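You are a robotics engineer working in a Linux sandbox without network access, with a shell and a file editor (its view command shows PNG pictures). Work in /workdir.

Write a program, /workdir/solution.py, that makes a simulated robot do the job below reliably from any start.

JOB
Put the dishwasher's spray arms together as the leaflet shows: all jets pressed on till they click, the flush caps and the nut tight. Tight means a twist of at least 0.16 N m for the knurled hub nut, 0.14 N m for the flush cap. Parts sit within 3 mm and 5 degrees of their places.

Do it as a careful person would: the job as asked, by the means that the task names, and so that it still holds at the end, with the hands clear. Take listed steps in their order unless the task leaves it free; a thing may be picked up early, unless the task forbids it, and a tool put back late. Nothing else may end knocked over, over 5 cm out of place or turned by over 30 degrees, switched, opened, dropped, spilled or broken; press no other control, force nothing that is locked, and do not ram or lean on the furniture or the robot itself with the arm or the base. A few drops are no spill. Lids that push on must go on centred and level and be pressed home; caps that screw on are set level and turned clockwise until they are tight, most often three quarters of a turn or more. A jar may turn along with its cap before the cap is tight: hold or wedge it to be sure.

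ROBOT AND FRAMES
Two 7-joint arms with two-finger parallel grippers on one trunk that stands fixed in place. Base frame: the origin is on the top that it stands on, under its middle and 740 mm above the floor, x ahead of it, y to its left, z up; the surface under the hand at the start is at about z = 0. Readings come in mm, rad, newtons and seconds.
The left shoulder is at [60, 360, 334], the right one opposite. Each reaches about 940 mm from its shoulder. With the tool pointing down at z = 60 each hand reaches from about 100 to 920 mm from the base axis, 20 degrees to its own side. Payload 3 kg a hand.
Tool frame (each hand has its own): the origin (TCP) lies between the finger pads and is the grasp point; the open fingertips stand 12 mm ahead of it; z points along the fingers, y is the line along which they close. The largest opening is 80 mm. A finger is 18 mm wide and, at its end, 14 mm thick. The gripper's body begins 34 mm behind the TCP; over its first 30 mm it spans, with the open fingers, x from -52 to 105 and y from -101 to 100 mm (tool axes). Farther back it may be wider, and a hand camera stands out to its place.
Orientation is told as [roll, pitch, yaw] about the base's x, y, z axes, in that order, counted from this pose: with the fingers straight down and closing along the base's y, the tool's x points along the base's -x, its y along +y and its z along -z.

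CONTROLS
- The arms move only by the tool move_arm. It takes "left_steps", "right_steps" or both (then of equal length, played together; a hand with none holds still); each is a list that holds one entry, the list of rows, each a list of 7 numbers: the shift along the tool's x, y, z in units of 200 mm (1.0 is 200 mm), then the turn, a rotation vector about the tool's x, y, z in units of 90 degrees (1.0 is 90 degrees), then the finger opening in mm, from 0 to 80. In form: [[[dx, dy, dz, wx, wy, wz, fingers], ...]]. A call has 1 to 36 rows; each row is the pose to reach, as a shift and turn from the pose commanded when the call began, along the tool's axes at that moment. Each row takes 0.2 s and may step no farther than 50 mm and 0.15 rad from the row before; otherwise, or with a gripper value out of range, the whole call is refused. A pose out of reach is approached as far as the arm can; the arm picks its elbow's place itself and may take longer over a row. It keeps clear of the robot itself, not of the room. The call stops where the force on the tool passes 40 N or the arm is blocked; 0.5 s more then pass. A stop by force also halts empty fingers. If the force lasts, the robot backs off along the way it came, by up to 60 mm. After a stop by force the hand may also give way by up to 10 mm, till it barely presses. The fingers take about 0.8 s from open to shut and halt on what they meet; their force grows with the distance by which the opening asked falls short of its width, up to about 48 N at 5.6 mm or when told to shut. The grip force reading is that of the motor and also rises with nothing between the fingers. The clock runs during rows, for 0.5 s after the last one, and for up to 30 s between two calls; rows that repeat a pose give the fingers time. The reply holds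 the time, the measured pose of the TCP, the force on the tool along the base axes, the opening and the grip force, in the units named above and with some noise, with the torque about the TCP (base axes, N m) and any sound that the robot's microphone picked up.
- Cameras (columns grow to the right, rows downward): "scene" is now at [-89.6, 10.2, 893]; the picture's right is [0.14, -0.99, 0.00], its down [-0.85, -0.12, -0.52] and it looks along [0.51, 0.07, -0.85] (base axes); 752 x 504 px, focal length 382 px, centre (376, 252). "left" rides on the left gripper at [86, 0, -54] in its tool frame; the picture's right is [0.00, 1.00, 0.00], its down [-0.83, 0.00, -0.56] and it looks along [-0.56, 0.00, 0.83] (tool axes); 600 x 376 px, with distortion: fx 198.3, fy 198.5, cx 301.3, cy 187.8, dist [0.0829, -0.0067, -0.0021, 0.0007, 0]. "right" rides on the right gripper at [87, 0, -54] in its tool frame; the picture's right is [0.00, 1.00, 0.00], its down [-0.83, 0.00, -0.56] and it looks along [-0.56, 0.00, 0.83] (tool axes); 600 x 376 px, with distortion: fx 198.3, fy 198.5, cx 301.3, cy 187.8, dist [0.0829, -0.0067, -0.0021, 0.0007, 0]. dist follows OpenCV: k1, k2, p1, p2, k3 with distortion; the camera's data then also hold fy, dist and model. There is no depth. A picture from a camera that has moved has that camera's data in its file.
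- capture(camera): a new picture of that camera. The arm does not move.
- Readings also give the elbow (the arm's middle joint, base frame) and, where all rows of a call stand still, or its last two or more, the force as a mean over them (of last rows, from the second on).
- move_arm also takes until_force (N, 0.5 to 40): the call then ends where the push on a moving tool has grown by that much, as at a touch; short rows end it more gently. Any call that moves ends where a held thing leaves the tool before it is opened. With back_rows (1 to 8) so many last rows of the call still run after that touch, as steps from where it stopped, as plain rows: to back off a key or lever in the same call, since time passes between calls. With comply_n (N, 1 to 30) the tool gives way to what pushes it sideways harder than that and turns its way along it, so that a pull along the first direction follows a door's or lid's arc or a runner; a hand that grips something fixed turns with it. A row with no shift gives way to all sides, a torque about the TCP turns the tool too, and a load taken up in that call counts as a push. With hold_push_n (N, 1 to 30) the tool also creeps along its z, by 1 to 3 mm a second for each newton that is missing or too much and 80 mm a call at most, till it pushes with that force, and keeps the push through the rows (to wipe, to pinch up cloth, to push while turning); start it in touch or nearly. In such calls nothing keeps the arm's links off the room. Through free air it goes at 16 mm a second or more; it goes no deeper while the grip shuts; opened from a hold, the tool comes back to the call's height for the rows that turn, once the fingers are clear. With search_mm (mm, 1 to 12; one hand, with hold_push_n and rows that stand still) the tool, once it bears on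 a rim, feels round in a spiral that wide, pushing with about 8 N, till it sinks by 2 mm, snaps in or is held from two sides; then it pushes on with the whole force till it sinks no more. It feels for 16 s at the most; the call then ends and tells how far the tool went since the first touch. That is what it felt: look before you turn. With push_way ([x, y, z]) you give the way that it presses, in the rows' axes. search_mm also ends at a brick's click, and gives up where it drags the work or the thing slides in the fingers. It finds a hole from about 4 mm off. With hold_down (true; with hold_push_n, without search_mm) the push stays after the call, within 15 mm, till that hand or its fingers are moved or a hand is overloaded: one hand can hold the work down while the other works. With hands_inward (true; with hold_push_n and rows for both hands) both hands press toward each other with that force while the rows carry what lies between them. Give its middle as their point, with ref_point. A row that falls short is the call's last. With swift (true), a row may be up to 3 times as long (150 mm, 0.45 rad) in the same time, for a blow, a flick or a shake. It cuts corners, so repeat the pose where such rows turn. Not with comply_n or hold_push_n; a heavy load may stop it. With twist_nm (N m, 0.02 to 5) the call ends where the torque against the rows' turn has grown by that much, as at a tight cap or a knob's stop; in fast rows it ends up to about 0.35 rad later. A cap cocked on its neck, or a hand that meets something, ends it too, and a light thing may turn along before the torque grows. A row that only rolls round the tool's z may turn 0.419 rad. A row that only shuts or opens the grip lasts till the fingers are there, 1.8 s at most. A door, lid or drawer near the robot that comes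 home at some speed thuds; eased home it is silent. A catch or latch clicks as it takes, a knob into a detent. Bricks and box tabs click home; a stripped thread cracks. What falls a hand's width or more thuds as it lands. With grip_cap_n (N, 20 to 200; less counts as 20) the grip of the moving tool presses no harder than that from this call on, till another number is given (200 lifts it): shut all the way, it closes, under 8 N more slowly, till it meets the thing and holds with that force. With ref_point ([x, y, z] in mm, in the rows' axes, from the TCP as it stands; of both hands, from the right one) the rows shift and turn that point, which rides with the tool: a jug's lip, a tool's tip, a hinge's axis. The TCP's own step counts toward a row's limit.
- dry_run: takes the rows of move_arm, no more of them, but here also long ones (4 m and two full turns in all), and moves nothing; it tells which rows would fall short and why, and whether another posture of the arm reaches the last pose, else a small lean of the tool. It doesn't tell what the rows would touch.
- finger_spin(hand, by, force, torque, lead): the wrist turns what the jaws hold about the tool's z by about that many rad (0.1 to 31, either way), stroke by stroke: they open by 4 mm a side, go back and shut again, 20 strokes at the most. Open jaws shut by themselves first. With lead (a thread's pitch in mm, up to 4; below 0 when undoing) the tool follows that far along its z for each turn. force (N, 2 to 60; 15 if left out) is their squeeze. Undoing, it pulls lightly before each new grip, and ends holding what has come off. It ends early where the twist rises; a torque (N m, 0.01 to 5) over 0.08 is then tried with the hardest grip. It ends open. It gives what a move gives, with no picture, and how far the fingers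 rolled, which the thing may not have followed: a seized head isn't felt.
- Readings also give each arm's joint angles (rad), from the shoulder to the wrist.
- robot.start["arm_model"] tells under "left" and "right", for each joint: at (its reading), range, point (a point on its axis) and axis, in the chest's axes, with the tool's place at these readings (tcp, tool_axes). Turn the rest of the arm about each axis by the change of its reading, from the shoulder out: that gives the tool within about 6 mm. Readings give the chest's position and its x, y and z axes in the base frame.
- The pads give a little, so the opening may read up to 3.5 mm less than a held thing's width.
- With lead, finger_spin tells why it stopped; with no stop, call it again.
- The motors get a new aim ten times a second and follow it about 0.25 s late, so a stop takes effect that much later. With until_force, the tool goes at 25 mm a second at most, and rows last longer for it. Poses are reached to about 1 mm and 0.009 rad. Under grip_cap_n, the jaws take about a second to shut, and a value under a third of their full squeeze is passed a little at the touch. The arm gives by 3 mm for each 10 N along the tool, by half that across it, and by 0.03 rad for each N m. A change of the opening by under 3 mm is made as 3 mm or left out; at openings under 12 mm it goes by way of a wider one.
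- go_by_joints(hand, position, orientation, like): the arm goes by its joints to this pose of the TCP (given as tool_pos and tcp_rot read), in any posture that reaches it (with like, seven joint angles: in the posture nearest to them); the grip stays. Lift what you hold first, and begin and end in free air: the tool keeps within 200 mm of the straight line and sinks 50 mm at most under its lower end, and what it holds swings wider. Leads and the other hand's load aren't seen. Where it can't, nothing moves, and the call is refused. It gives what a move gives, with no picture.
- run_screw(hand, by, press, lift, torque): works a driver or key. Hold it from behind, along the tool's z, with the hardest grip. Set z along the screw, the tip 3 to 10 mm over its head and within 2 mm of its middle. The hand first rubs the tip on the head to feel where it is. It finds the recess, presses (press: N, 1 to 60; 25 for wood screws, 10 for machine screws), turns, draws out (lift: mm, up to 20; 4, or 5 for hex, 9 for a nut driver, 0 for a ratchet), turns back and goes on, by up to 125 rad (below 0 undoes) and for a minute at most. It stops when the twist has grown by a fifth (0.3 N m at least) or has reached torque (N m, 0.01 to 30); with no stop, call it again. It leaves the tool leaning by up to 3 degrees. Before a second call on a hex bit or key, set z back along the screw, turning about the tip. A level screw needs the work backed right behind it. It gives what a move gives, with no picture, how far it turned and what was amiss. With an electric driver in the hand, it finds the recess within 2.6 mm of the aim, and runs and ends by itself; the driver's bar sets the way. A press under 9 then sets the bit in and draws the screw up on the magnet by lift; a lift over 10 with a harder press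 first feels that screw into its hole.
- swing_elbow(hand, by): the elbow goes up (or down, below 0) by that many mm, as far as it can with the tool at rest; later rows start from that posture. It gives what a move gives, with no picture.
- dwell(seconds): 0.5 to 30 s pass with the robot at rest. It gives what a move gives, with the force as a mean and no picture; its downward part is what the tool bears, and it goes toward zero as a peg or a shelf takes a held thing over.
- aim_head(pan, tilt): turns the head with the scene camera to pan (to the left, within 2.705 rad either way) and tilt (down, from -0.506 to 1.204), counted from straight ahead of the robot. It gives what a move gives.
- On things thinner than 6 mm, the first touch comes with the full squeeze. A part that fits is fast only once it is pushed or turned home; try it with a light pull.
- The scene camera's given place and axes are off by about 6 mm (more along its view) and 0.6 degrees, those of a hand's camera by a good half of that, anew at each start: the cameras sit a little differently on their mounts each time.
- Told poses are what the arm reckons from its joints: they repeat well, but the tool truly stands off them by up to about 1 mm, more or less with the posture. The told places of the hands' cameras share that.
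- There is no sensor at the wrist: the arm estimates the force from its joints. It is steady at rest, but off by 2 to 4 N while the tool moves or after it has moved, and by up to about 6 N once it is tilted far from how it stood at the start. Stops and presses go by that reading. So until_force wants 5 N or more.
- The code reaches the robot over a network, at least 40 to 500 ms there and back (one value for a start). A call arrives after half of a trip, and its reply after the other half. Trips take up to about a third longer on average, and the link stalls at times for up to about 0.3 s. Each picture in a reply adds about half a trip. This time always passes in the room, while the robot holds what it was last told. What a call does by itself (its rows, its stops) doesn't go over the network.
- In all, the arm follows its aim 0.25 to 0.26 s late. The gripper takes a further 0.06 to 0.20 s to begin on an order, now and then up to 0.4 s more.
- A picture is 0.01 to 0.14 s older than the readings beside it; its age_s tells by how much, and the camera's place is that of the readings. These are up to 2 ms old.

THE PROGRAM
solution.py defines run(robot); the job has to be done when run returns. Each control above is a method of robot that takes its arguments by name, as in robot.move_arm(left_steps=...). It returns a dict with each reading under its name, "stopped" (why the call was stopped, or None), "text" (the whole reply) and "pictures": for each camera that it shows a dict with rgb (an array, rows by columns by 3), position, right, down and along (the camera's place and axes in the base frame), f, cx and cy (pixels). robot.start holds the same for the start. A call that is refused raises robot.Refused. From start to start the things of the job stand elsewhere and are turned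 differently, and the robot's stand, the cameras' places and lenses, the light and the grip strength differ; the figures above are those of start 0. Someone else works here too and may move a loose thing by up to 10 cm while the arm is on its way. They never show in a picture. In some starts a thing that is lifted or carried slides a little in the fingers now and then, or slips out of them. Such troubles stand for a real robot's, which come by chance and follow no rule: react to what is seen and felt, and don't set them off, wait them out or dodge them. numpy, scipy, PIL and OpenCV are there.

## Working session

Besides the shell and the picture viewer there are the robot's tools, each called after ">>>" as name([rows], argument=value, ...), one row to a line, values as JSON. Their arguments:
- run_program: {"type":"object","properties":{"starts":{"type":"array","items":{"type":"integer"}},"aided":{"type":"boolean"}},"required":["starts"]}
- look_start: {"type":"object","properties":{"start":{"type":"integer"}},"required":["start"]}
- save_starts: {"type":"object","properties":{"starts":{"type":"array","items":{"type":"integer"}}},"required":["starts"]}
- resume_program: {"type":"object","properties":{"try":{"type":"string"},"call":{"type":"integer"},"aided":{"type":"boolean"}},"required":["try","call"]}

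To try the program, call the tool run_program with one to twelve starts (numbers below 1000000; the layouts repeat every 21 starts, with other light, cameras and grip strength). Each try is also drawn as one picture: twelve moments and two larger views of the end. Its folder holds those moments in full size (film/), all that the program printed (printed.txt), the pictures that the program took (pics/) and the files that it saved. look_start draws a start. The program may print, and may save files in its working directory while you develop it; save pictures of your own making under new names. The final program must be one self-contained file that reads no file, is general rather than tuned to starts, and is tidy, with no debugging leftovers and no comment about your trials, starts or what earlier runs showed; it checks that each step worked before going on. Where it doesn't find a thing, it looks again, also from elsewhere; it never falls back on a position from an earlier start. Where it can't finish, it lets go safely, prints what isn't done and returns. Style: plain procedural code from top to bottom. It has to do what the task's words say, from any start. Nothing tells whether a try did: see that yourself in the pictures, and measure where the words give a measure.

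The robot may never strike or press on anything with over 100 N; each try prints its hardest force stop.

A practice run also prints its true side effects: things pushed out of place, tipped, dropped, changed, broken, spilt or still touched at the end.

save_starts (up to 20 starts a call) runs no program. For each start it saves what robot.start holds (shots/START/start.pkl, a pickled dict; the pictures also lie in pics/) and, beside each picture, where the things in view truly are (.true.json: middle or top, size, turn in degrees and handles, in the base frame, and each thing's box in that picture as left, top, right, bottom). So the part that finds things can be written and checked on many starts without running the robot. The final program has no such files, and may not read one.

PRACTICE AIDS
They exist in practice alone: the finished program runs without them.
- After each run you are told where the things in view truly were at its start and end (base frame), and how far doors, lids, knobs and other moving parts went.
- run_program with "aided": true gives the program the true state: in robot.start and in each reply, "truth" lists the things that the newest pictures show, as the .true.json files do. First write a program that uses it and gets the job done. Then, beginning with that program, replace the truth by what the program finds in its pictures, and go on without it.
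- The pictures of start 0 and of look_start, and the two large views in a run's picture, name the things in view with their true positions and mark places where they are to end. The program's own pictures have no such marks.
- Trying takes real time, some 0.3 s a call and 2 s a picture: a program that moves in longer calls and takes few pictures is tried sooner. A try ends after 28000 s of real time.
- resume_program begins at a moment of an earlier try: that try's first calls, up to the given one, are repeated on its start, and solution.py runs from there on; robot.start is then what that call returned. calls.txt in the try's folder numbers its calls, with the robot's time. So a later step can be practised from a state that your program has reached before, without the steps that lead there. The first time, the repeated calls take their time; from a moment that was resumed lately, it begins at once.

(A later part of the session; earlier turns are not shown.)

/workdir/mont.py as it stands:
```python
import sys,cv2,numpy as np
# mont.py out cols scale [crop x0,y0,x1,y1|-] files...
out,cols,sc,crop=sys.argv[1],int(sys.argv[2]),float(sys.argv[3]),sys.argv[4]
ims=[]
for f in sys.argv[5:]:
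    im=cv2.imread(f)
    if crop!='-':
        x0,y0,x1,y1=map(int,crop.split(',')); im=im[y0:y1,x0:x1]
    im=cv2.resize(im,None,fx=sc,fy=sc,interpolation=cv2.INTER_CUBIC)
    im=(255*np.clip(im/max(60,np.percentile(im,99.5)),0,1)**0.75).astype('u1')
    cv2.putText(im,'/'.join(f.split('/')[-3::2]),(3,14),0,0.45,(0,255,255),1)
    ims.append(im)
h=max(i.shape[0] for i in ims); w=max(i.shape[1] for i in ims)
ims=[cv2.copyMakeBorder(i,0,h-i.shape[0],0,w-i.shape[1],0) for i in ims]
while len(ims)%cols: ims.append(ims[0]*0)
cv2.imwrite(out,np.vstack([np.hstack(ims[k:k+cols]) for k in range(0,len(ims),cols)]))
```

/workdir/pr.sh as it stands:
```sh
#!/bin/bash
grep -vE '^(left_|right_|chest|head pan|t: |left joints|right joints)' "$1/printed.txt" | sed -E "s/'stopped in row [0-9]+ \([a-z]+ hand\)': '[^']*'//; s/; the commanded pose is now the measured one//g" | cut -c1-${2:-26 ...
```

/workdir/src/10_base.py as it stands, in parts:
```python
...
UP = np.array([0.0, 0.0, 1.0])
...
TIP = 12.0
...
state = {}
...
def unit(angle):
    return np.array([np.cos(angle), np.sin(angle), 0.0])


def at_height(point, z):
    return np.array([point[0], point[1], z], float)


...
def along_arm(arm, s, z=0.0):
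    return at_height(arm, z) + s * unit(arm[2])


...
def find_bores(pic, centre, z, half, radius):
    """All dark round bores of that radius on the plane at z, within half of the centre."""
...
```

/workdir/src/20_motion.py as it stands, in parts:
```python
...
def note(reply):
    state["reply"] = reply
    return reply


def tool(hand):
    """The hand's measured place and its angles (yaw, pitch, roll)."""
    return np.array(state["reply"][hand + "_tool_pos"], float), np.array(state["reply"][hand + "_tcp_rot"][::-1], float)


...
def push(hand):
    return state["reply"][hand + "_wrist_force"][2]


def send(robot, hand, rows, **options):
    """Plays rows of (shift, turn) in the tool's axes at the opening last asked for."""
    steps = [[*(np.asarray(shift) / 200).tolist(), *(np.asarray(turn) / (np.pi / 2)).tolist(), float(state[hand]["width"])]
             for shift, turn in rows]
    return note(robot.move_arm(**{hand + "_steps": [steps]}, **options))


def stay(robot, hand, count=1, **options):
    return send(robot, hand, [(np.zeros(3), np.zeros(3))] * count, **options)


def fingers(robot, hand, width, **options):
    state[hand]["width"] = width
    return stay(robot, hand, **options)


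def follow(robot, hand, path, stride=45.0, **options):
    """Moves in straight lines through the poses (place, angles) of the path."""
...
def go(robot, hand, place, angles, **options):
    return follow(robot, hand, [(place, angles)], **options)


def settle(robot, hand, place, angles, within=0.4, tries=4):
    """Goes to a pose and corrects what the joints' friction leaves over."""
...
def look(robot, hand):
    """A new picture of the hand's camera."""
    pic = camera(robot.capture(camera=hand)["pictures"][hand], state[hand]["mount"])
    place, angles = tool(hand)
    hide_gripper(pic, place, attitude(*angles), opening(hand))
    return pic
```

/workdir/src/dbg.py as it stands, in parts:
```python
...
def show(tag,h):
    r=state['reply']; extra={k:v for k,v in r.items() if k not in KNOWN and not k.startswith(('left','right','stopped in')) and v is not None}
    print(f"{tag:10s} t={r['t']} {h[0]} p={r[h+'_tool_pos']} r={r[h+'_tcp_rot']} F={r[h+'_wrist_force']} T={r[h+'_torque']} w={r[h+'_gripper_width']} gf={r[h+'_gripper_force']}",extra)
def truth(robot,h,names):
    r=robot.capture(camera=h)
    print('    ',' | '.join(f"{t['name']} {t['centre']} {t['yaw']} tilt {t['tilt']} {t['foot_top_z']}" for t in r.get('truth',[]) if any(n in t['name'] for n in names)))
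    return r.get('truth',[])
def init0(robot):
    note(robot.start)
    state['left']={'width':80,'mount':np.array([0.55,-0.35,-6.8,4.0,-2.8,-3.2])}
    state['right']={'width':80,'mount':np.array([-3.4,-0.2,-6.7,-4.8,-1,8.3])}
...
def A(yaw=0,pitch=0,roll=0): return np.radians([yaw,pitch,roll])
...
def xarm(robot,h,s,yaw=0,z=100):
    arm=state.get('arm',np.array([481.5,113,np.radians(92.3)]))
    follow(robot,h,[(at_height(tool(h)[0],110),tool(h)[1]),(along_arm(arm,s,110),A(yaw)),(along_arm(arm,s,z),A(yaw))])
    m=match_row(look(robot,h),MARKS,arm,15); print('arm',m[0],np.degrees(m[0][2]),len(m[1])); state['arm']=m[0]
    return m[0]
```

```bash
cd /workdir; ./pr.sh $(ls -d runs/* | tail -1) 330
```

```text
outline [ 536.44 -262.66    4.  ] 0.9722222222222222
at         t=7.9 r p=[536.3, -263.0, 19.6] r=[0.0, 0.0, 0.0] F=[0.6, -1.2, 0.9] T=[0.13, 0.09, -0.07] w=46.0 gf=0.1 {}
shut       t=9.4 r p=[536.3, -262.7, 19.6] r=[0.0, 0.0, 0.0] F=[2.8, -2.0, -0.2] T=[0.38, 0.35, -0.07] w=30.8 gf=48.2 {}
arm [481.84 113.4    1.61] 92.37563629782906 4
over       t=15.3 r p=[490.4, -94.5, 46.9] r=[-0.002, 0.002, 0.0] F=[0.2, -1.0, 0.6] T=[0.11, -0.05, -0.15] w=30.8 gf=48.0 {}
down       t=16.1 r p=[490.5, -94.5, 45.6] r=[-0.002, 0.002, 0.0] F=[0.9, -0.9, 1.7] T=[0.16, 0.09, -0.22] w=30.8 gf=47.9 {}
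down       t=17.0 r p=[490.5, -94.4, 45.7] r=[-0.002, 0.002, 0.0] F=[0.9, -0.9, 1.6] T=[0.14, 0.06, -0.21] w=30.8 gf=48.4 {}
down       t=17.8 r p=[490.5, -94.4, 44.1] r=[-0.002, 0.002, 0.0] F=[-0.2, 0.0, 2.6] T=[0.07, 0.02, -0.08] w=30.8 gf=47.7 {}
down       t=18.6 r p=[490.7, -94.5, 43.2] r=[-0.002, 0.002, 0.0] F=[0.5, 0.1, 2.2] T=[0.02, 0.0, -0.04] w=30.8 gf=47.6 {}
down       t=19.3 r p=[490.5, -94.5, 42.1] r=[0.0, 0.002, 0.0] F=[0.5, 0.0, 2.4] T=[0.05, 0.05, -0.05] w=30.8 gf=48.1 {}
down       t=20.1 r p=[490.8, -94.4, 41.2] r=[0.0, 0.002, 0.0] F=[0.4, -0.5, 2.1] T=[0.18, 0.08, -0.02] w=30.8 gf=48.1 {}
down       t=20.8 r p=[490.4, -94.6, 39.4] r=[0.0, 0.002, 0.0] F=[-0.5, -1.4, 1.3] T=[0.29, 0.05, 0.01] w=30.8 gf=47.9 {}
down       t=21.6 r p=[490.5, -94.6, 39.4] r=[0.0, 0.002, 0.0] F=[-0.4, -1.6, 2.6] T=[0.28, 0.05, 0.02] w=30.8 gf=47.9 {}
     wash arm [482.0, 113.0, 34.0] -88.0 tilt 0 [0.0, 68.0] | flush cap [491.0, -94.0, 31.0] -89.0 tilt 0 [24.0, 38.0] | flush cap [595.0, -262.0, 11.0] -89.0 tilt 0 [4.0, 18.0]
spin       t=37.3 r p=[490.9, -95.2, 39.1] r=[-0.007, -0.002, -0.939] F=[1.8, -1.7, -1.1] T=[0.27, 0.34, 0.03] w=48.0 gf=0.0 {'fingers rolled': 2.007, 'strokes': 3}
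     wash arm [482.0, 113.0, 34.0] -88.0 tilt 0 [0.0, 68.0] | flush cap [491.0, -95.0, 30.0] 156.0 tilt 0 [23.0, 37.0] | flush cap [595.0, -262.0, 11.0] -89.0 tilt 0 [4.0, 18.0]
spin       t=53.0 r p=[490.1, -95.8, 38.2] r=[-0.005, -0.002, -1.887] F=[1.0, 0.2, -0.7] T=[0.11, 0.1, -0.03] w=48.0 gf=0.1 {'fingers rolled': 2.007, 'strokes': 2}
     wash arm [482.0, 113.0, 34.0] -88.0 tilt 0 [0.0, 68.0] | flush cap [490.0, -95.0, 30.0] 41.0 tilt 0 [23.0, 37.0] | flush cap [595.0, -262.0, 11.0] -89.0 tilt 0 [4.0, 18.0]
spin       t=76.9 r p=[490.7, -95.0, 37.1] r=[-0.007, -0.002, -1.784] F=[0.7, 0.1, -0.6] T=[0.01, 0.16, 0.03] w=48.0 gf=0.0 {'fingers rolled': 2.007, 'strokes': 2}
     wash arm [482.0, 112.0, 34.0] -88.0 tilt 0 [0.0, 68.0] | flush cap [490.0, -96.0, 29.0] -74.0 tilt 0 [22.0, 36.0] | flush cap [595.0, -262.0, 11.0] -89.0 tilt 0 [4.0, 18.0]
spin       t=100.4 r p=[490.9, -95.6, 35.9] r=[-0.011, 0.002, -1.677] F=[2.1, 0.2, 0.2] T=[0.11, 0.24, -0.08] w=48.2 gf=0.0 {'fingers rolled': 2.007, 'strokes': 2}
     wash arm [483.0, 112.0, 34.0] -88.0 tilt 0 [0.0, 68.0] | flush cap [491.0, -96.0, 29.0] 171.0 tilt 0 [22.0, 36.0] | flush cap [595.0, -262.0, 11.0] -89.0 tilt 0 [4.0, 18.0]
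spin       t=124.0 r p=[490.2, -95.7, 34.9] r=[-0.004, 0.011, -1.576] F=[0.8, -1.5, -0.4] T=[0.21, 0.19, -0.02] w=48.2 gf=0.1 {'fingers rolled': 2.007, 'strokes': 2}
     wash arm [482.0, 112.0, 34.0] -88.0 tilt 0 [0.0, 68.0] | flush cap [490.0, -96.0, 28.0] 56.0 tilt 0 [21.0, 35.0] | flush cap [595.0, -262.0, 11.0] -89.0 tilt 0 [4.0, 18.0]
spin       t=147.2 r p=[490.3, -96.5, 34.1] r=[-0.005, 0.01, -1.478] F=[1.6, -1.4, 1.2] T=[0.18, 0.23, -0.17] w=48.2 gf=0.0 {'fingers rolled': 2.007, 'strokes': 2}
     wash arm [482.0, 112.0, 34.0] -88.0 tilt 0 [0.0, 68.0] | flush cap [490.0, -96.0, 27.0] -59.0 tilt 0 [20.0, 34.0] | flush cap [595.0, -262.0, 11.0] -89.0 tilt 0 [4.0, 18.0]
fingers rolled: 2.007
strokes: 2
outline [ 363.56 -265.1    12.  ] 0.9583333333333334
at         t=156.1 r p=[363.3, -265.4, 23.7] r=[-0.002, 0.002, -0.003] F=[-0.3, -3.1, 1.0] T=[0.29, 0.12, -0.1] w=48.2 gf=0.1 {}
shut       t=158.1 r p=[363.4, -265.4, 23.7] r=[-0.002, 0.002, -0.003] F=[-0.3, -3.0, 1.2] T=[0.28, 0.11, -0.1] w=28.4 gf=17.4 {}
arm [481.64 111.38   1.61] 92.15842801144498 6
over       t=167.5 r p=[481.7, 111.2, 66.3] r=[-0.002, 0.003, -0.005] F=[0.5, -1.3, 1.5] T=[0.22, 0.07, -0.14] w=33.6 gf=21.0 {}
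low        t=169.5 r p=[481.4, 110.7, 41.1] r=[-0.002, 0.003, 0.003] F=[0.3, -0.8, 1.9] T=[0.24, 0.2, -0.01] w=34.0 gf=22.0 {}
     wash arm [482.0, 112.0, 34.0] -88.0 tilt 0 [0.0, 68.0] | hub seal [483.0, 111.0, 31.0] -89.0 tilt 0 [29.0, 34.0]
     wash arm [482.0, 112.0, 34.0] -88.0 tilt 0 [0.0, 68.0] | hub seal [483.0, 111.0, 30.0] -89.0 tilt 0 [28.0, 32.0]
outline [ 474.08 -186.46    4.  ] 0.4444444444444444
at         t=177.5 r p=[475.0, -185.7, 23.2] r=[0.0, 0.0, 0.012] F=[-2.6, 1.2, 21.2] T=[1.16, 0.24, 0.11] w=56.2 gf=1.3 {}
shut       t=179.0 r p=[475.0, -185.5, 23.2] r=[-0.002, -0.002, 0.011] F=[-2.1, 2.2, 21.6] T=[0.95, 0.21, 0.09] w=39.6 gf=47.9 {}
arm [481.47 111.61   1.61] 92.18133325067053 6
over       t=186.4 r p=[482.3, 111.9, 74.1] r=[-0.003, 0.0, 0.044] F=[1.1, -1.1, -1.6] T=[0.23, 0.26, -0.07] w=39.6 gf=47.8 {}
low        t=187.7 r p=[482.9, 111.6, 68.9] r=[-0.002, 0.002, 0.044] F=[-0.8, -0.7, -1.8] T=[0.14, -0.05, -0.03] w=39.6 gf=48.3 {'stopped': "stopped in row 3 (right hand): the force on the tool changed by as much as was asked; the commanded pose now lies on the row's line, as far along as the tool got"}
     wash arm [483.0, 112.0, 34.0] -88.0 tilt 0 [0.0, 68.0] | hub seal [483.0, 111.0, 30.0] -89.0 tilt 0 [28.0, 32.0] | rinse arm [485.0, 112.0, 61.0] -87.0 tilt 3 [43.0, 80.0]
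     wash arm [482.0, 112.0, 34.0] -88.0 tilt 0 [0.0, 68.0] | hub seal [483.0, 111.0, 30.0] -89.0 tilt 0 [28.0, 32.0] | rinse arm [483.0, 112.0, 43.0] -87.0 tilt 0 [32.0, 55.0]
outline [ 419.84 -270.34   12.  ] 0.20833333333333334
at         t=194.3 r p=[419.9, -270.2, 23.6] r=[-0.003, 0.003, 0.0] F=[1.2, -1.4, 2.9] T=[0.12, 0.27, -0.02] w=45.6 gf=0.1 {}
shut       t=196.1 r p=[419.9, -270.2, 23.6] r=[-0.003, 0.003, 0.0] F=[1.2, -1.3, 2.9] T=[0.12, 0.26, -0.02] w=29.2 gf=19.3 {}
arm [482.1  111.34   1.61] 92.16866375888824 6
over       t=205.8 r p=[482.3, 111.6, 67.1] r=[-0.003, 0.007, -0.004] F=[1.9, -0.5, -0.1] T=[0.2, 0.22, -0.08] w=29.2 gf=18.4 {}
low        t=207.5 r p=[482.5, 111.8, 60.4] r=[-0.004, -0.002, -0.004] F=[0.5, 0.3, 1.1] T=[-0.02, 0.31, -0.02] w=29.2 gf=18.7 {'stopped': "stopped in row 4 (right hand): the force on the tool changed by as much as was asked; the commanded pose now lies on the row's line, as far along as the tool got"}
     wash arm [482.0, 112.0, 34.0] -88.0 tilt 0 [0.0, 68.0] | rinse arm [482.0, 112.0, 43.0] -87.0 tilt 0 [32.0, 55.0] | bearing washer [482.0, 112.0, 51.0] -89.0 tilt 0 [49.0, 53.0]
     wash arm [482.0, 112.0, 34.0] -88.0 tilt 0 [0.0, 68.0] | hub seal [483.0, 111.0, 30.0] -89.0 tilt 0 [28.0, 32.0] | rinse arm [482.0, 112.0, 43.0] -87.0 tilt 0 [32.0, 55.0] | bearing washer [482.0, 112.0, 50.0] -89.0 tilt 0 [48.0, 52.0]
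outline [ 477.46 -266.18    4.  ] 0.2638888888888889
at         t=214.9 r p=[477.5, -266.3, 19.5] r=[0.0, 0.003, 0.005] F=[0.3, -1.7, -0.5] T=[0.27, 0.21, -0.04] w=48.0 gf=0.1 {}
shut       t=216.5 r p=[477.5, -266.4, 19.5] r=[0.0, 0.005, -0.003] F=[0.4, -0.3, 0.2] T=[0.15, 0.1, -0.03] w=33.2 gf=47.8 {}
arm [482.19 111.53   1.61] 92.16719251172061 6
over       t=223.2 r p=[481.9, 111.6, 86.1] r=[-0.004, -0.002, 0.004] F=[0.4, -0.7, -0.9] T=[0.12, 0.24, -0.11] w=33.2 gf=48.0 {}
down       t=224.0 r p=[482.1, 111.2, 84.8] r=[-0.004, -0.002, 0.004] F=[1.0, -1.5, 0.5] T=[0.18, 0.27, -0.1] w=33.2 gf=48.1 {}
down       t=224.8 r p=[482.1, 111.2, 84.7] r=[-0.002, -0.002, 0.004] F=[1.0, -1.4, 0.7] T=[0.19, 0.27, -0.12] w=33.2 gf=48.1 {}
down       t=225.5 r p=[482.2, 111.4, 83.0] r=[-0.004, 0.0, 0.004] F=[1.0, -1.3, 0.7] T=[0.12, 0.28, -0.1] w=33.2 gf=48.3 {}
down       t=226.3 r p=[482.1, 111.6, 82.0] r=[-0.004, 0.0, 0.004] F=[1.2, -1.4, 2.1] T=[0.38, 0.32, 0.05] w=33.2 gf=48.1 {}
down       t=227.0 r p=[482.2, 111.3, 80.4] r=[-0.004, 0.0, 0.004] F=[1.8, -0.4, 1.6] T=[0.3, 0.4, 0.05] w=33.2 gf=48.3 {}
down       t=227.8 r p=[482.2, 111.5, 79.4] r=[-0.004, 0.0, 0.004] F=[2.0, -0.3, 0.9] T=[0.17, 0.27, 0.06] w=33.2 gf=47.8 {}
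down       t=228.6 r p=[482.3, 111.4, 78.3] r=[-0.004, 0.0, 0.004] F=[3.1, -0.7, 0.0] T=[0.21, 0.43, 0.04] w=33.2 gf=47.6 {}
down       t=229.3 r p=[482.3, 111.5, 78.5] r=[-0.004, 0.0, 0.004] F=[2.8, -0.9, 0.4] T=[0.23, 0.44, 0.04] w=33.2 gf=48.2 {}
down       t=230.1 r p=[482.2, 111.5, 76.8] r=[-0.004, 0.0, 0.004] F=[2.3, -0.7, 0.4] T=[0.1, 0.3, -0.08] w=33.2 gf=47.7 {}
down       t=230.8 r p=[482.0, 111.6, 75.3] r=[-0.002, 0.0, 0.004] F=[0.7, -1.0, 1.3] T=[0.15, 0.23, -0.08] w=33.2 gf=48.0 {}
down       t=231.6 r p=[482.0, 111.6, 75.3] r=[-0.002, 0.0, 0.004] F=[1.2, -0.5, 1.6] T=[0.07, 0.25, -0.07] w=33.2 gf=47.8 {}
down       t=232.4 r p=[482.0, 111.6, 75.3] r=[-0.002, 0.0, 0.004] F=[0.5, -1.1, 4.3] T=[0.07, 0.22, -0.08] w=33.2 gf=47.9 {}
down       t=233.2 r p=[482.0, 111.6, 75.3] r=[-0.002, 0.0, 0.004] F=[-0.1, -1.8, 6.6] T=[0.05, 0.24, -0.06] w=33.2 gf=48.4 {}
     wash arm [482.0, 112.0, 34.0] -88.0 tilt 0 [0.0, 68.0] | knurled hub nut [482.0, 112.0, 67.0] -88.0 tilt 0 [60.0, 74.0]
spin       t=249.7 r p=[482.1, 111.8, 74.6] r=[-0.002, -0.002, -0.904] F=[2.6, -0.9, 0.6] T=[0.09, 0.4, -0.11] w=51.6 gf=0.1 {'fingers rolled': 3.002, 'strokes': 2}
     wash arm [482.0, 112.0, 34.0] -88.0 tilt 0 [0.0, 68.0] | knurled hub nut [482.0, 112.0, 66.0] 99.0 tilt 0 [59.0, 73.0]
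spin       t=275.0 r p=[482.0, 111.3, 73.8] r=[-0.006, 0.003, -0.772] F=[1.7, -0.3, 0.1] T=[0.06, 0.39, 0.02] w=51.6 gf=0.0 {'fingers rolled': 3.002, 'strokes': 3}
     wash arm [482.0, 111.0, 34.0] -88.0 tilt 0 [0.0, 68.0] | knurled hub nut [482.0, 111.0, 66.0] -73.0 tilt 0 [59.0, 73.0]
spin       t=300.0 r p=[482.4, 111.1, 72.6] r=[-0.005, 0.002, -0.632] F=[2.0, -2.2, 0.5] T=[0.38, 0.3, -0.2] w=51.6 gf=0.0 {'fingers rolled': 3.002, 'strokes': 3}
     wash arm [482.0, 111.0, 34.0] -88.0 tilt 0 [0.0, 68.0] | knurled hub nut [482.0, 111.0, 65.0] 115.0 tilt 0 [58.0, 72.0]
spin       t=325.2 r p=[481.8, 110.9, 71.8] r=[-0.003, 0.009, -0.496] F=[2.2, 0.2, 0.7] T=[-0.06, 0.26, -0.08] w=51.6 gf=0.1 {'fingers rolled': 3.002, 'strokes': 3}
     wash arm [482.0, 111.0, 34.0] -88.0 tilt 0 [0.0, 68.0] | knurled hub nut [482.0, 111.0, 65.0] -56.0 tilt 0 [58.0, 72.0]
spin       t=350.8 r p=[482.2, 110.2, 71.0] r=[0.005, 0.014, -0.361] F=[1.4, -0.4, 0.2] T=[0.13, 0.24, 0.02] w=51.6 gf=0.0 {'fingers rolled': 3.002, 'strokes': 3}
     wash arm [482.0, 110.0, 34.0] -88.0 tilt 0 [0.0, 68.0] | knurled hub nut [482.0, 110.0, 64.0] 132.0 tilt 0 [57.0, 71.0]
spin       t=368.6 r p=[481.9, 110.0, 70.5] r=[0.0, 0.019, -1.271] F=[0.9, 0.4, 0.2] T=[0.13, 0.03, -0.02] w=51.6 gf=0.1 {'fingers rolled': 3.002, 'strokes': 2}
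     wash arm [482.0, 110.0, 34.0] -88.0 tilt 0 [0.0, 68.0] | knurled hub nut [482.0, 110.0, 63.0] -39.0 tilt 0 [56.0, 70.0]
spin       t=394.1 r p=[482.2, 109.1, 70.1] r=[0.005, 0.018, -1.133] F=[1.4, -0.4, 1.2] T=[0.0, 0.24, -0.17] w=51.4 gf=0.0 {'fingers rolled': 3.002, 'strokes': 3}
     wash arm [482.0, 110.0, 34.0] -88.0 tilt 0 [0.0, 68.0] | knurled hub nut [482.0, 110.0, 63.0] 151.0 tilt 0 [56.0, 70.0]
spin       t=420.0 r p=[482.6, 108.4, 69.2] r=[0.011, 0.014, -0.996] F=[0.9, 0.3, -0.4] T=[0.05, 0.17, -0.07] w=51.6 gf=0.0 {'fingers rolled': 3.002, 'strokes': 3}
     wash arm [482.0, 109.0, 34.0] -88.0 tilt 0 [0.0, 68.0] | knurled hub nut [482.0, 109.0, 62.0] -13.0 tilt 0 [55.0, 69.0]
spin       t=445.3 r p=[482.6, 108.0, 68.1] r=[0.016, 0.014, -0.869] F=[1.1, -1.3, 1.0] T=[0.17, 0.15, -0.15] w=50.6 gf=0.1 {'fingers rolled': 3.002, 'strokes': 3}
     wash arm [482.0, 108.0, 34.0] -88.0 tilt 0 [0.0, 68.0] | knurled hub nut [482.0, 108.0, 62.0] 175.0 tilt 0 [55.0, 69.0]
spin       t=470.2 r p=[482.1, 108.5, 67.1] r=[0.024, 0.005, -0.733] F=[0.5, -1.4, 1.5] T=[0.18, 0.04, -0.13] w=50.8 gf=0.0 {'fingers rolled': 3.002, 'strokes': 3}
     wash arm [482.0, 108.0, 34.0] -88.0 tilt 0 [0.0, 68.0] | knurled hub nut [482.0, 108.0, 61.0] 3.0 tilt 0 [54.0, 68.0]
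spin       t=495.7 r p=[482.6, 108.1, 66.2] r=[0.028, 0.007, -0.599] F=[-1.2, 0.4, 0.4] T=[0.06, -0.04, -0.18] w=50.8 gf=0.0 {'fingers rolled': 3.002, 'strokes': 3}
     wash arm [483.0, 108.0, 34.0] -88.0 tilt 0 [0.0, 68.0] | knurled hub nut [483.0, 108.0, 60.0] -169.0 tilt 0 [53.0, 67.0]
spin       t=521.4 r p=[482.2, 108.4, 65.4] r=[0.038, 0.005, -0.468] F=[0.3, 0.0, 1.4] T=[0.13, -0.07, -0.02] w=50.8 gf=0.1 {'fingers rolled': 3.002, 'strokes': 3}
     wash arm [483.0, 108.0, 34.0] -88.0 tilt 0 [0.0, 68.0] | knurled hub nut [483.0, 108.0, 60.0] 18.0 tilt 0 [53.0, 67.0]
fingers rolled: 3.002
strokes: 3
     wash arm [483.0, 108.0, 34.0] -88.0 tilt 0 [0.0, 68.0] | hub seal [483.0, 108.0, 30.0] -89.0 tilt 0 [28.0, 32.0] | rinse arm [483.0, 108.0, 43.0] -88.0 tilt 0 [32.0, 55.0] | bearing washer [482.0, 109.0, 50.0] -89.0 tilt 0 [48.0, 52.0] | knurled hub nut [483.0, 108.0, 60.0] 18.0 tilt 0 [53.0, 67.0]
```

```bash
cd /workdir; ls runs/005_start0/pics/*right.png | tr '\n' ' ' | sed 's/runs.005_start0.pics.//g'; P=runs/005_start0/pics; F=($(ls $P/*right.png)); python3 mont.py v/a.png 5 1.15 160,120,440,350 ${F[2]} ${F[4]} ${F[5]} ${F[13]} ${F[14]} ${F[16]} ${F[18]} ${F[19]} ${F[21]} ${F[22]} ${F[24]} ${F[26]} ${F[28]} ${F[29]} ${F[30]} ${F[32]} ${F[34]} ${F[36]} ${F[38]} ${F[-1]}
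```

```text
000_right.png 004_right.png 011_right.png 014_right.png 016_right.png 019_right.png 030_right.png 033_right.png 036_right.png 039_right.png 042_right.png 045_right.png 048_right.png 052_right.png 059_right.png 061_right.png 063_right.png 069_right.png 071_right.png 073_right.png 076_right.png 079_right.png 085_right.png 087_right.png 090_right.png 092_right.png 094_right.png 096_right.png 099_right.png 101_right.png 106_right.png 108_right.png 110_right.png 113_right.png 119_right.png 121_right.png 124_right.png 126_right.png 132_right.png 134_right.png 136_right.png 139_right.png 154_right.png 157_right.png 160_right.png 163_right.png 166_right.png 169_right.png 171_right.png 174_right.png 177_right.png 180_right.png 183_right.png 186_right.png 188_right.png 192_right.png 
```

View /workdir/v/a.png

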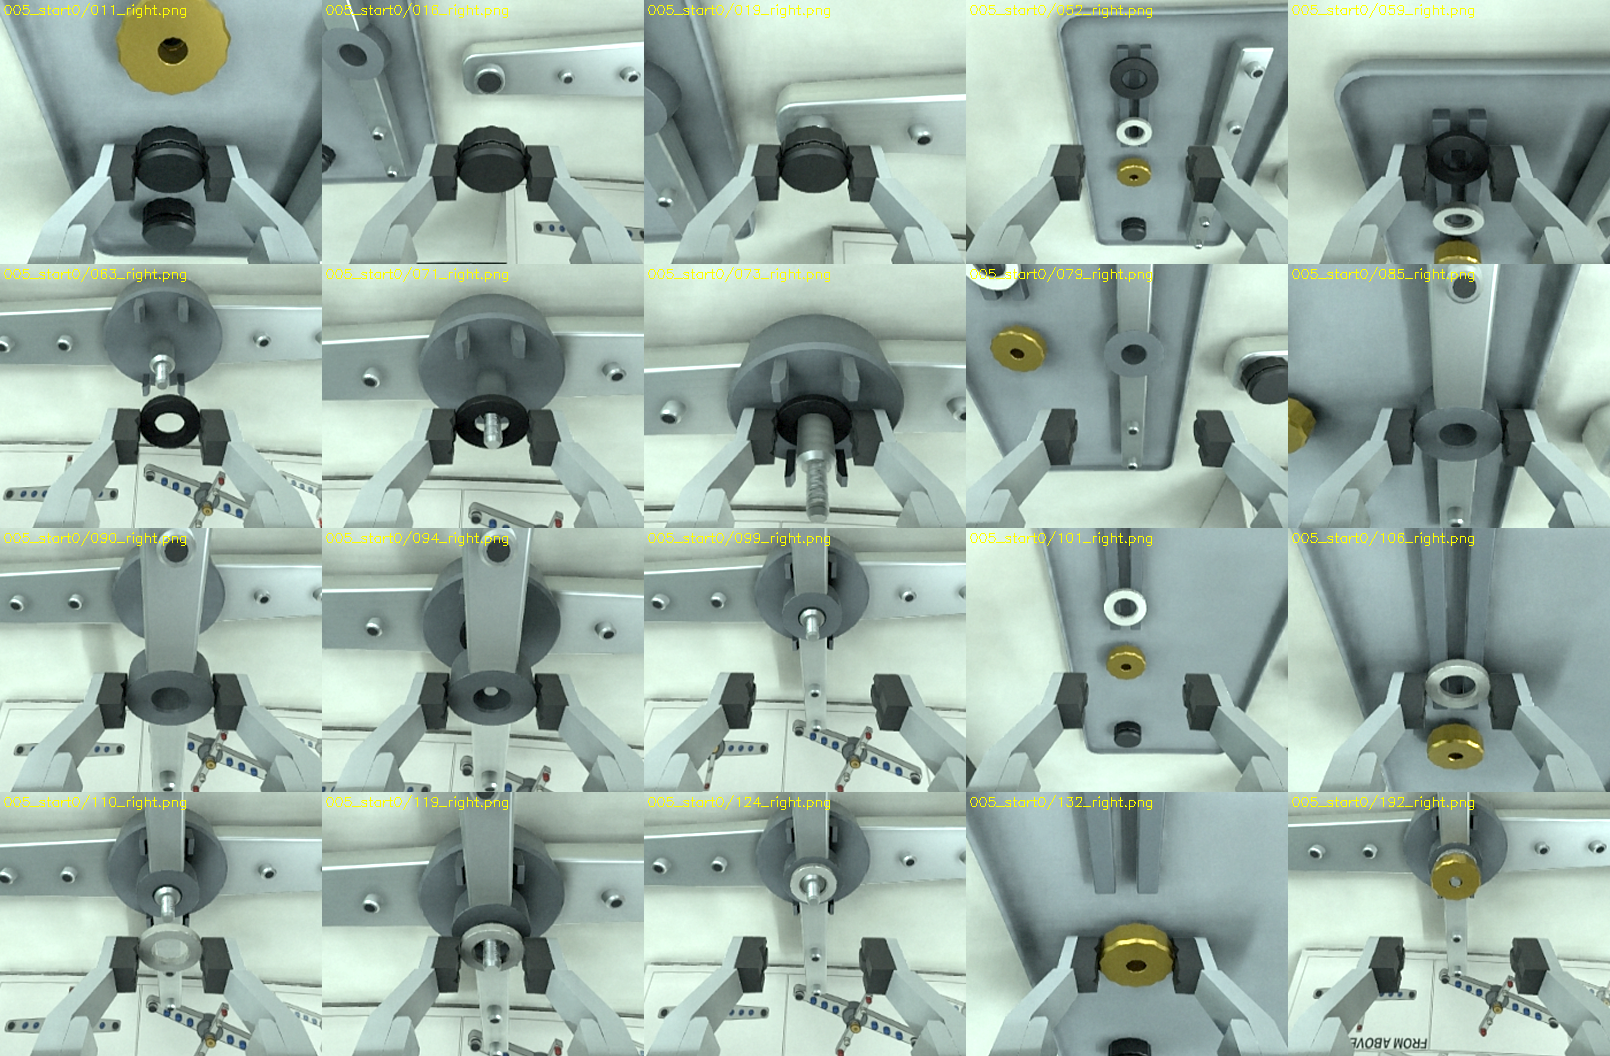

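```bash
cd /workdir; cat src/10_base.py src/20_motion.py src/dbg.py > solution.py; cat >> solution.py <<'EOF'
def tq(robot,h):
    T=[note(robot.dwell(seconds=0.5))[h+'_torque'][2] for _ in range(3)]; return np.round(T,2)
def run(robot):
    init0(robot); h='right'
    state['arm']=np.array([482.5,108,np.radians(92.3)])
    go(robot,h,[480,-100,150],A())
    arm=xarm(robot,'left',160,yaw=-88)
    state['left']['width']=50
    a=A(np.degrees(arm[2])-180)
    go(robot,'left',along_arm(arm,180,60),a); settle(robot,'left',along_arm(arm,180,19),a); fingers(robot,'left',0); show('hold','left')
    arm=xarm(robot,h,0,z=110)
    state[h]['width']=48
    settle(robot,h,at_height(arm,53+3+12),A()); show('at nut',h)
    note(robot.finger_spin(hand=h,by=12.0,force=20,torque=0.25,lead=1.25)); show('spin',h)
    truth(robot,h,['nut','wash arm'])
    def probe(name):
        fingers(robot,h,0); print('tq',tq(robot,h))
        for i in range(8):
            send(robot,h,[(np.zeros(3),[0,0,0.02])]); T=tq(robot,h); print(tool(h)[1][0],T,state['reply']['left_wrist_force'],end=' '); truth(robot,h,[name])
            if T.mean()>0.5: break
        fingers(robot,h,50); print('tq',tq(robot,h))
    probe('nut')
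    go(robot,h,at_height(tool(h)[0],120),tool(h)[1])
    arm=xarm(robot,h,-208,z=100)
    state[h]['width']=48
    settle(robot,h,along_arm(arm,-208,20+3+12),A()); show('at cap',h)
    note(robot.finger_spin(hand=h,by=8.0,force=20,torque=0.22,lead=2)); show('spin',h)
    truth(robot,h,['cap','wash arm'])
    probe('cap')
    go(robot,h,at_height(tool(h)[0],120),tool(h)[1])
    fingers(robot,'left',50); go(robot,'left',at_height(tool('left')[0],120),tool('left')[1])
EOF
sed -i 's/^    m=match_row(look(robot,h),MARKS,arm,15);/    m=match_row(look(robot,h),MARKS,arm,15) or (arm,[]);/' solution.py src/dbg.py
```

```text
(no output)
```

>>> resume_program(try="005_start0", call=162, aided=true)

```text
start 0: the program ran to its end; ended at 662 s after 102 calls; force stops 0; side effects: none; picture: runs/006_start0/film.png
truly, at the start (base frame, mm): wash arm middle [482.0, 114.0, 34.0], turned -88.0 degrees; hub seal middle [365.0, -265.0, 14.0], turned -89.0 degrees; rinse arm middle [476.0, -186.0, 15.0], turned -89.0 degrees; bearing washer middle [419.0, -264.0, 14.0], turned -89.0 degrees; knurled hub nut middle [477.0, -263.0, 11.0], turned -89.0 degrees; blue wash jet middle [338.0, 523.0, 13.0], turned -88.0 degrees; blue wash jet middle [350.0, 369.0, 9.0], turned 54.0 degrees; blue wash jet middle [396.0, 525.0, 13.0], turned -88.0 degrees; blue wash jet middle [502.0, 450.0, 13.0], turned 107.0 degrees; blue wash jet middle [453.0, 527.0, 13.0], turned -88.0 degrees; blue wash jet middle [519.0, 371.0, 9.0], turned -4.0 degrees; flush cap middle [537.0, -263.0, 11.0], turned -89.0 degrees; flush cap middle [595.0, -262.0, 11.0], turned -89.0 degrees; red rinse jet middle [510.0, 529.0, 13.0], turned -88.0 degrees; white rinse jet middle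 [584.0, 314.0, 9.0], turned 49.0 degrees; white rinse jet middle [568.0, 531.0, 13.0], turned -88.0 degrees
truly, at the end (base frame, mm): wash arm middle [482.0, 108.0, 34.0], turned -88.0 degrees; hub seal middle [483.0, 107.0, 30.0], turned -89.0 degrees; rinse arm middle [482.0, 108.0, 43.0], turned -88.0 degrees; bearing washer middle [482.0, 108.0, 50.0], turned -90.0 degrees; knurled hub nut middle [482.0, 108.0, 59.0], turned -89.0 degrees; blue wash jet middle [338.0, 523.0, 13.0], turned -88.0 degrees; blue wash jet middle [350.0, 369.0, 9.0], turned 54.0 degrees; blue wash jet middle [396.0, 525.0, 13.0], turned -88.0 degrees; blue wash jet middle [502.0, 450.0, 13.0], turned 107.0 degrees; blue wash jet middle [453.0, 527.0, 13.0], turned -88.0 degrees; blue wash jet middle [519.0, 371.0, 9.0], turned -4.0 degrees; flush cap middle [489.0, -100.0, 27.0], turned -90.0 degrees; flush cap middle [596.0, -268.0, 11.0], turned -89.0 degrees; red rinse jet middle [510.0, 529.0, 13.0], turned -88.0 degrees; white rinse jet middle [584.0, 314.0, 9.0], turned 49.0 degrees; white rinse jet middle [568.0, 531.0, 13.0], turned -88.0 degrees
8.0 tilt 0 [0.0, 68.0] | knurled hub nut [483.0, 108.0, 59.0] -89.0 tilt 0 [52.0, 66.0]
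tq [-0.06 -0.06 -0.08]
2.368 [0.16 0.25 0.16] [1.1, -0.6, 0.2]      knurled hub nut [483.0, 108.0, 59.0] -89.0 tilt 0 [52.0, 66.0]
2.353 [0.39 0.37 0.39] [1.2, 0.4, 0.3]      knurled hub nut [482.0, 108.0, 59.0] -89.0 tilt 0 [52.0, 66.0]
2.335 [0.51 0.27 0.35] [0.0, -0.1, 5.5]      knurled hub nut [482.0, 108.0, 59.0] -89.0 tilt 0 [52.0, 66.0]
2.312 [0.62 0.52 0.51] [2.6, -0.3, 0.7]      knurled hub nut [482.0, 108.0, 59.0] -89.0 tilt 0 [52.0, 66.0]
tq [-0.11 -0.12 -0.12]
arm [481.29 108.1    1.61] 91.9782390906607 3
at cap     t=602.0 r p=[487.6, -99.6, 35.1] r=[0.0, 0.002, 0.003] F=[1.7, -0.5, 1.8] T=[0.05, 0.23, -0.13] w=47.6 gf=0.2 {}
spin       t=617.5 r p=[487.5, -100.7, 35.1] r=[-0.003, -0.01, 0.354] F=[-0.7, -0.7, 0.5] T=[0.02, 0.05, -0.08] w=48.2 gf=0.0 {'stopped': 'the twist at the wrist rose to the torque asked for', 'fingers rolled': 0.559, 'strokes': 2}
     wash arm [482.0, 108.0, 34.0] -88.0 tilt 0 [0.0, 68.0] | flush cap [490.0, -100.0, 27.0] -86.0 tilt 0 [20.0, 34.0] | flush cap [596.0, -268.0, 11.0] -89.0 tilt 0 [4.0, 18.0]
tq [-0.24 -0.18 -0.21]
0.332 [-0.07 -0.11 -0.15] [-3.3, -0.3, 4.7]      flush cap [489.0, -100.0, 27.0] -86.0 tilt 0 [20.0, 34.0] | flush cap [596.0, -268.0, 11.0] -89.0 tilt 0 [4.0, 18.0]
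0.316 [-0.08 -0.22 -0.2 ] [-0.7, -0.1, 0.1]      flush cap [489.0, -100.0, 27.0] -87.0 tilt 0 [20.0, 34.0] | flush cap [596.0, -268.0, 11.0] -89.0 tilt 0 [4.0, 18.0]
0.295 [0.03 0.06 0.  ] [-1.1, 0.5, -0.7]      flush cap [489.0, -100.0, 27.0] -88.0 tilt 0 [20.0, 34.0] | flush cap [596.0, -268.0, 11.0] -89.0 tilt 0 [4.0, 18.0]
0.274 [0.07 0.07 0.04] [-1.6, -0.1, 0.3]      flush cap [489.0, -100.0, 27.0] -89.0 tilt 0 [20.0, 34.0] | flush cap [596.0, -268.0, 11.0] -89.0 tilt 0 [4.0, 18.0]
0.255 [-0.03  0.03 -0.03] [-1.8, 0.6, 3.6]      flush cap [489.0, -100.0, 27.0] -90.0 tilt 0 [20.0, 34.0] | flush cap [596.0, -268.0, 11.0] -89.0 tilt 0 [4.0, 18.0]
0.246 [0.17 0.15 0.2 ] [-1.2, 0.6, 0.3]      flush cap [489.0, -100.0, 27.0] -90.0 tilt 0 [20.0, 34.0] | flush cap [596.0, -268.0, 11.0] -89.0 tilt 0 [4.0, 18.0]
0.224 [0.46 0.29 0.28] [0.6, 1.7, -1.0]      flush cap [489.0, -100.0, 27.0] -90.0 tilt 0 [20.0, 34.0] | flush cap [596.0, -268.0, 11.0] -89.0 tilt 0 [4.0, 18.0]
0.208 [0.51 0.32 0.25] [0.1, 2.0, 0.1]      flush cap [489.0, -100.0, 27.0] -90.0 tilt 0 [20.0, 34.0] | flush cap [596.0, -268.0, 11.0] -89.0 tilt 0 [4.0, 18.0]
tq [-0.15 -0.17 -0.17]
```

```bash
cd /workdir; ./pr.sh runs/006_start0 330 | head -8
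```

```text
arm [481.72 107.32   1.6 ] 91.73968716509927 4
hold       t=534.9 l p=[476.1, 287.6, 19.0] r=[0.003, -0.005, -1.534] F=[0.5, 0.1, 1.9] T=[-0.03, 0.02, 0.19] w=40.8 gf=48.2 {}
arm [481.94 107.82   1.61] 92.01507668184487 6
at nut     t=541.5 r p=[482.1, 107.9, 68.0] r=[-0.002, 0.0, -0.005] F=[1.4, -1.5, 1.4] T=[0.14, 0.24, -0.03] w=47.8 gf=0.0 {}
spin       t=567.5 r p=[482.4, 108.4, 67.1] r=[-0.002, 0.004, 2.381] F=[-0.1, -1.4, 0.7] T=[0.3, 0.06, -0.06] w=50.6 gf=0.0 {'stopped': 'the twist at the wrist rose to the torque asked for', 'fingers rolled': 1.518, 'strokes': 3}
     wash arm [483.0, 108.0, 34.0] -88.0 tilt 0 [0.0, 68.0] | knurled hub nut [483.0, 108.0, 59.0] -89.0 tilt 0 [52.0, 66.0]
tq [-0.06 -0.06 -0.08]
2.368 [0.16 0.25 0.16] [1.1, -0.6, 0.2]      knurled hub nut [483.0, 108.0, 59.0] -89.0 tilt 0 [52.0, 66.0]
```

```bash
cd /workdir; cat >> src/dbg.py <<'EOF'
def xjet(robot,h,foot,yaw=0):
    state[h]['width']=32
    follow(robot,h,[(at_height(tool(h)[0],110),tool(h)[1]),(at_height(foot,110),A(yaw)),(at_height(foot,foot[2]+80),A(yaw))])
    pic=look(robot,h); b=find_bores(pic,foot,foot[2]+17,8,2.3); print('dot',b); f=b[0]-17*UP
    settle(robot,h,f+(2.5+TIP)*UP,A(yaw)); off=tool(h)[0]-f
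    fingers(robot,h,0); show('shut',h)
    go(robot,h,at_height(f,110),A(yaw))
    return off
def xhold(robot,h,s):
    arm=xarm(robot,h,s*0.9,yaw=-88 if s>0 else 92)
    state[h]['width']=54
    a=A(np.degrees(arm[2])-(180 if s>0 else 0))
    go(robot,h,along_arm(arm,s,60),a); settle(robot,h,along_arm(arm,s,14.5),a); fingers(robot,h,0); show('hold',h)
def xover(robot,h,s,off):
    arm=state['arm']; n=at_height(arm,55.5)+s*unit(arm[2]-np.pi/2)
    go(robot,h,at_height(n,125),A())
    b=find_bores(look(robot,h),n,55.5,8,2.8); print('nipple',b,n); n=b[0]
    settle(robot,h,n+[off[0],0,off[2]+2],A()); show('over',h)
EOF
cat src/10_base.py src/20_motion.py src/dbg.py > solution.py; cat >> solution.py <<'EOF'
def run(robot):
    init0(robot); h='right'
    state['arm']=np.array([482.5,108,np.radians(92.3)])
    arm=xarm(robot,h,0,z=110)
    state[h]['width']=48
    settle(robot,h,at_height(arm,53+3+12),A()); show('at nut',h)
    note(robot.finger_spin(hand=h,by=4.0,force=20,torque=0.35,lead=1.25)); show('spin',h)
    truth(robot,h,['nut','wash arm'])
    go(robot,h,at_height(tool(h)[0],120),tool(h)[1])
    go(robot,h,[480,-150,150],A())
    L='left'
    off=xjet(robot,L,np.array([510.2,527.7,4]))
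    xarm(robot,L,0,z=125)
    xover(robot,L,-124,off)
    for i in range(14):
        send(robot,L,[([0,0,1],np.zeros(3))]); show('down',L)
        if i%3==1: truth(robot,L,['arm'])
        if push(L)>15 or 'heard' in state['reply']: break
    go(robot,L,at_height(tool(L)[0],120),A(),stride=5)
    xhold(robot,h,-175)
    xover(robot,L,-124,off)
    stay(robot,L,12,hold_push_n=28,search_mm=3); show('search',L); show('holder',h); print(state['reply']['left_mean force'])
    truth(robot,L,['arm','red'])
    fingers(robot,L,32); go(robot,L,at_height(tool(L)[0],120),A()); truth(robot,L,['arm','red'])
    off=xjet(robot,L,np.array([567.8,529.8,4]))
    xover(robot,L,-72,off)
    stay(robot,L,12,hold_push_n=28,search_mm=3); show('search',L); show('holder',h); print(state['reply']['left_mean force'])
    truth(robot,L,['arm','white'])
    fingers(robot,L,32); go(robot,L,at_height(tool(L)[0],120),A()); truth(robot,L,['arm','white'])
    off=xjet(robot,L,np.array([346.7,455,4]))
    xover(robot,L,124,off)
    for i in range(22):
        send(robot,L,[([0,0,1.5],np.zeros(3))]); show('down',L); print('      ',state['reply']['right_tcp_rot'],state['reply']['right_torque'],state['reply']['right_wrist_force'],state['reply']['right_gripper_width'])
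        if i%4==3: truth(robot,L,['rinse arm'])
        if push(L)>30 or 'heard' in state['reply']: break
    truth(robot,L,['arm','red'])
    go(robot,L,tool(L)[0]+[0,0,6],A(),stride=2)
    fingers(robot,L,32); go(robot,L,at_height(tool(L)[0],120),A()); truth(robot,L,['arm','red'])
EOF
```

```text
(no output)
```

>>> resume_program(try="005_start0", call=162, aided=true)

```text
start 0: the program crashed; ended at 570 s after 16 calls; force stops 0; side effects: sa tip0 is still touched; picture: runs/007_start0/film.png
truly, at the start (base frame, mm): wash arm middle [482.0, 114.0, 34.0], turned -88.0 degrees; hub seal middle [365.0, -265.0, 14.0], turned -89.0 degrees; rinse arm middle [476.0, -186.0, 15.0], turned -89.0 degrees; bearing washer middle [419.0, -264.0, 14.0], turned -89.0 degrees; knurled hub nut middle [477.0, -263.0, 11.0], turned -89.0 degrees; blue wash jet middle [338.0, 523.0, 13.0], turned -88.0 degrees; blue wash jet middle [350.0, 369.0, 9.0], turned 54.0 degrees; blue wash jet middle [396.0, 525.0, 13.0], turned -88.0 degrees; blue wash jet middle [502.0, 450.0, 13.0], turned 107.0 degrees; blue wash jet middle [453.0, 527.0, 13.0], turned -88.0 degrees; blue wash jet middle [519.0, 371.0, 9.0], turned -4.0 degrees; flush cap middle [537.0, -263.0, 11.0], turned -89.0 degrees; flush cap middle [595.0, -262.0, 11.0], turned -89.0 degrees; red rinse jet middle [510.0, 529.0, 13.0], turned -88.0 degrees; white rinse jet middle [584.0, 314.0, 9.0], turned 49.0 degrees; white rinse jet middle [568.0, 531.0, 13.0], turned -88.0 degrees
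truly, at the end (base frame, mm): wash arm middle [484.0, 107.0, 34.0], turned -112.0 degrees; hub seal middle [484.0, 106.0, 30.0], turned -113.0 degrees; rinse arm middle [484.0, 107.0, 43.0], turned -111.0 degrees; bearing washer middle [484.0, 108.0, 50.0], turned -113.0 degrees; knurled hub nut middle [484.0, 107.0, 59.0], turned -109.0 degrees; blue wash jet middle [338.0, 523.0, 13.0], turned -88.0 degrees; blue wash jet middle [350.0, 369.0, 9.0], turned 54.0 degrees; blue wash jet middle [396.0, 525.0, 13.0], turned -88.0 degrees; blue wash jet middle [502.0, 450.0, 13.0], turned 107.0 degrees; blue wash jet middle [453.0, 527.0, 13.0], turned -88.0 degrees; blue wash jet middle [519.0, 371.0, 9.0], turned -4.0 degrees; flush cap middle [407.0, -86.0, 27.0], turned -83.0 degrees; flush cap middle [596.0, -268.0, 11.0], turned -89.0 degrees; red rinse jet middle [360.0, 104.0, 119.0], turned -88.0 degrees; white rinse jet middle [592.0, 315.0, 9.0], turned 64.0 degrees; white rinse jet middle [568.0, 531.0, 13.0], turned -88.0 degrees
arm [482.02 108.09   1.6 ] 91.85227372788529 6
at nut     t=527.3 r p=[482.0, 108.4, 67.3] r=[0.002, 0.0, 0.002] F=[1.4, -1.5, 2.4] T=[0.32, 0.12, -0.09] w=47.8 gf=0.1 {}
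spin       t=555.5 r p=[483.4, 106.8, 66.8] r=[-0.002, -0.001, 0.46] F=[-0.1, 1.5, -0.8] T=[-0.11, 0.06, -0.03] w=50.2 gf=0.1 {'stopped': 'the twist at the wrist rose to the torque asked for', 'fingers rolled': 2.88, 'strokes': 3}
     wash arm [484.0, 107.0, 34.0] -112.0 tilt 0 [0.0, 68.0] | knurled hub nut [484.0, 107.0, 59.0] -109.0 tilt 0 [52.0, 66.0]
dot [array([509.52, 527.4 ,  21.  ])]
shut       t=563.5 l p=[509.5, 527.4, 18.6] r=[0.0, 0.0, 0.0] F=[-0.5, -0.4, -0.5] T=[0.05, -0.01, -0.07] w=17.2 gf=47.8 {}
arm [482.02 108.09   1.6 ] 91.85227372788529 0
nipple [] [358.08 104.09  55.5 ]
Traceback (most recent call last):
  File "solution.py", line 378, in run
    xover(robot,L,-124,off)
    ~~~~~^^^^^^^^^^^^^^^^^^
  File "solution.py", line 363, in xover
    b=find_bores(look(robot,h),n,55.5,8,2.8); print('nipple',b,n); n=b[0]
                                                                     ~^^^
IndexError: list index out of range
```

```bash
cd /workdir; ./pr.sh $(ls -d runs/* | tail -1) 300 | head -42
```

```text
arm [482.02 108.09   1.6 ] 91.85227372788529 6
at nut     t=527.3 r p=[482.0, 108.4, 67.3] r=[0.002, 0.0, 0.002] F=[1.4, -1.5, 2.4] T=[0.32, 0.12, -0.09] w=47.8 gf=0.1 {}
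spin       t=555.5 r p=[483.4, 106.8, 66.8] r=[-0.002, -0.001, 0.46] F=[-0.1, 1.5, -0.8] T=[-0.11, 0.06, -0.03] w=50.2 gf=0.1 {'stopped': 'the twist at the wrist rose to the torque asked for', 'fingers rolled': 2.88, 'strokes': 3}
     wash arm [484.0, 107.0, 34.0] -112.0 tilt 0 [0.0, 68.0] | knurled hub nut [484.0, 107.0, 59.0] -109.0 tilt 0 [52.0, 66.0]
dot [array([509.52, 527.4 ,  21.  ])]
shut       t=563.5 l p=[509.5, 527.4, 18.6] r=[0.0, 0.0, 0.0] F=[-0.5, -0.4, -0.5] T=[0.05, -0.01, -0.07] w=17.2 gf=47.8 {}
arm [482.02 108.09   1.6 ] 91.85227372788529 0
nipple [] [358.08 104.09  55.5 ]
Traceback (most recent call last):
  File "solution.py", line 378, in run
    xover(robot,L,-124,off)
    ~~~~~^^^^^^^^^^^^^^^^^^
  File "solution.py", line 363, in xover
    b=find_bores(look(robot,h),n,55.5,8,2.8); print('nipple',b,n); n=b[0]
                                                                     ~^^^
IndexError: list index out of range
```

```bash
cd /workdir; python3 - <<'EOF'
s=open('solution.py').read()
s=s.replace("""    arm=xarm(robot,h,0,z=110)
    state[h]['width']=48
""","""    go(robot,h,[480,-100,150],A())
    xhold(robot,'left',180)
    arm=xarm(robot,h,0,z=110)
    state[h]['width']=48
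""").replace("""    L='left'
""","""    L='left'; fingers(robot,L,54)
""")
open('solution.py','w').write(s)
EOF
```

```text
(no output)
```

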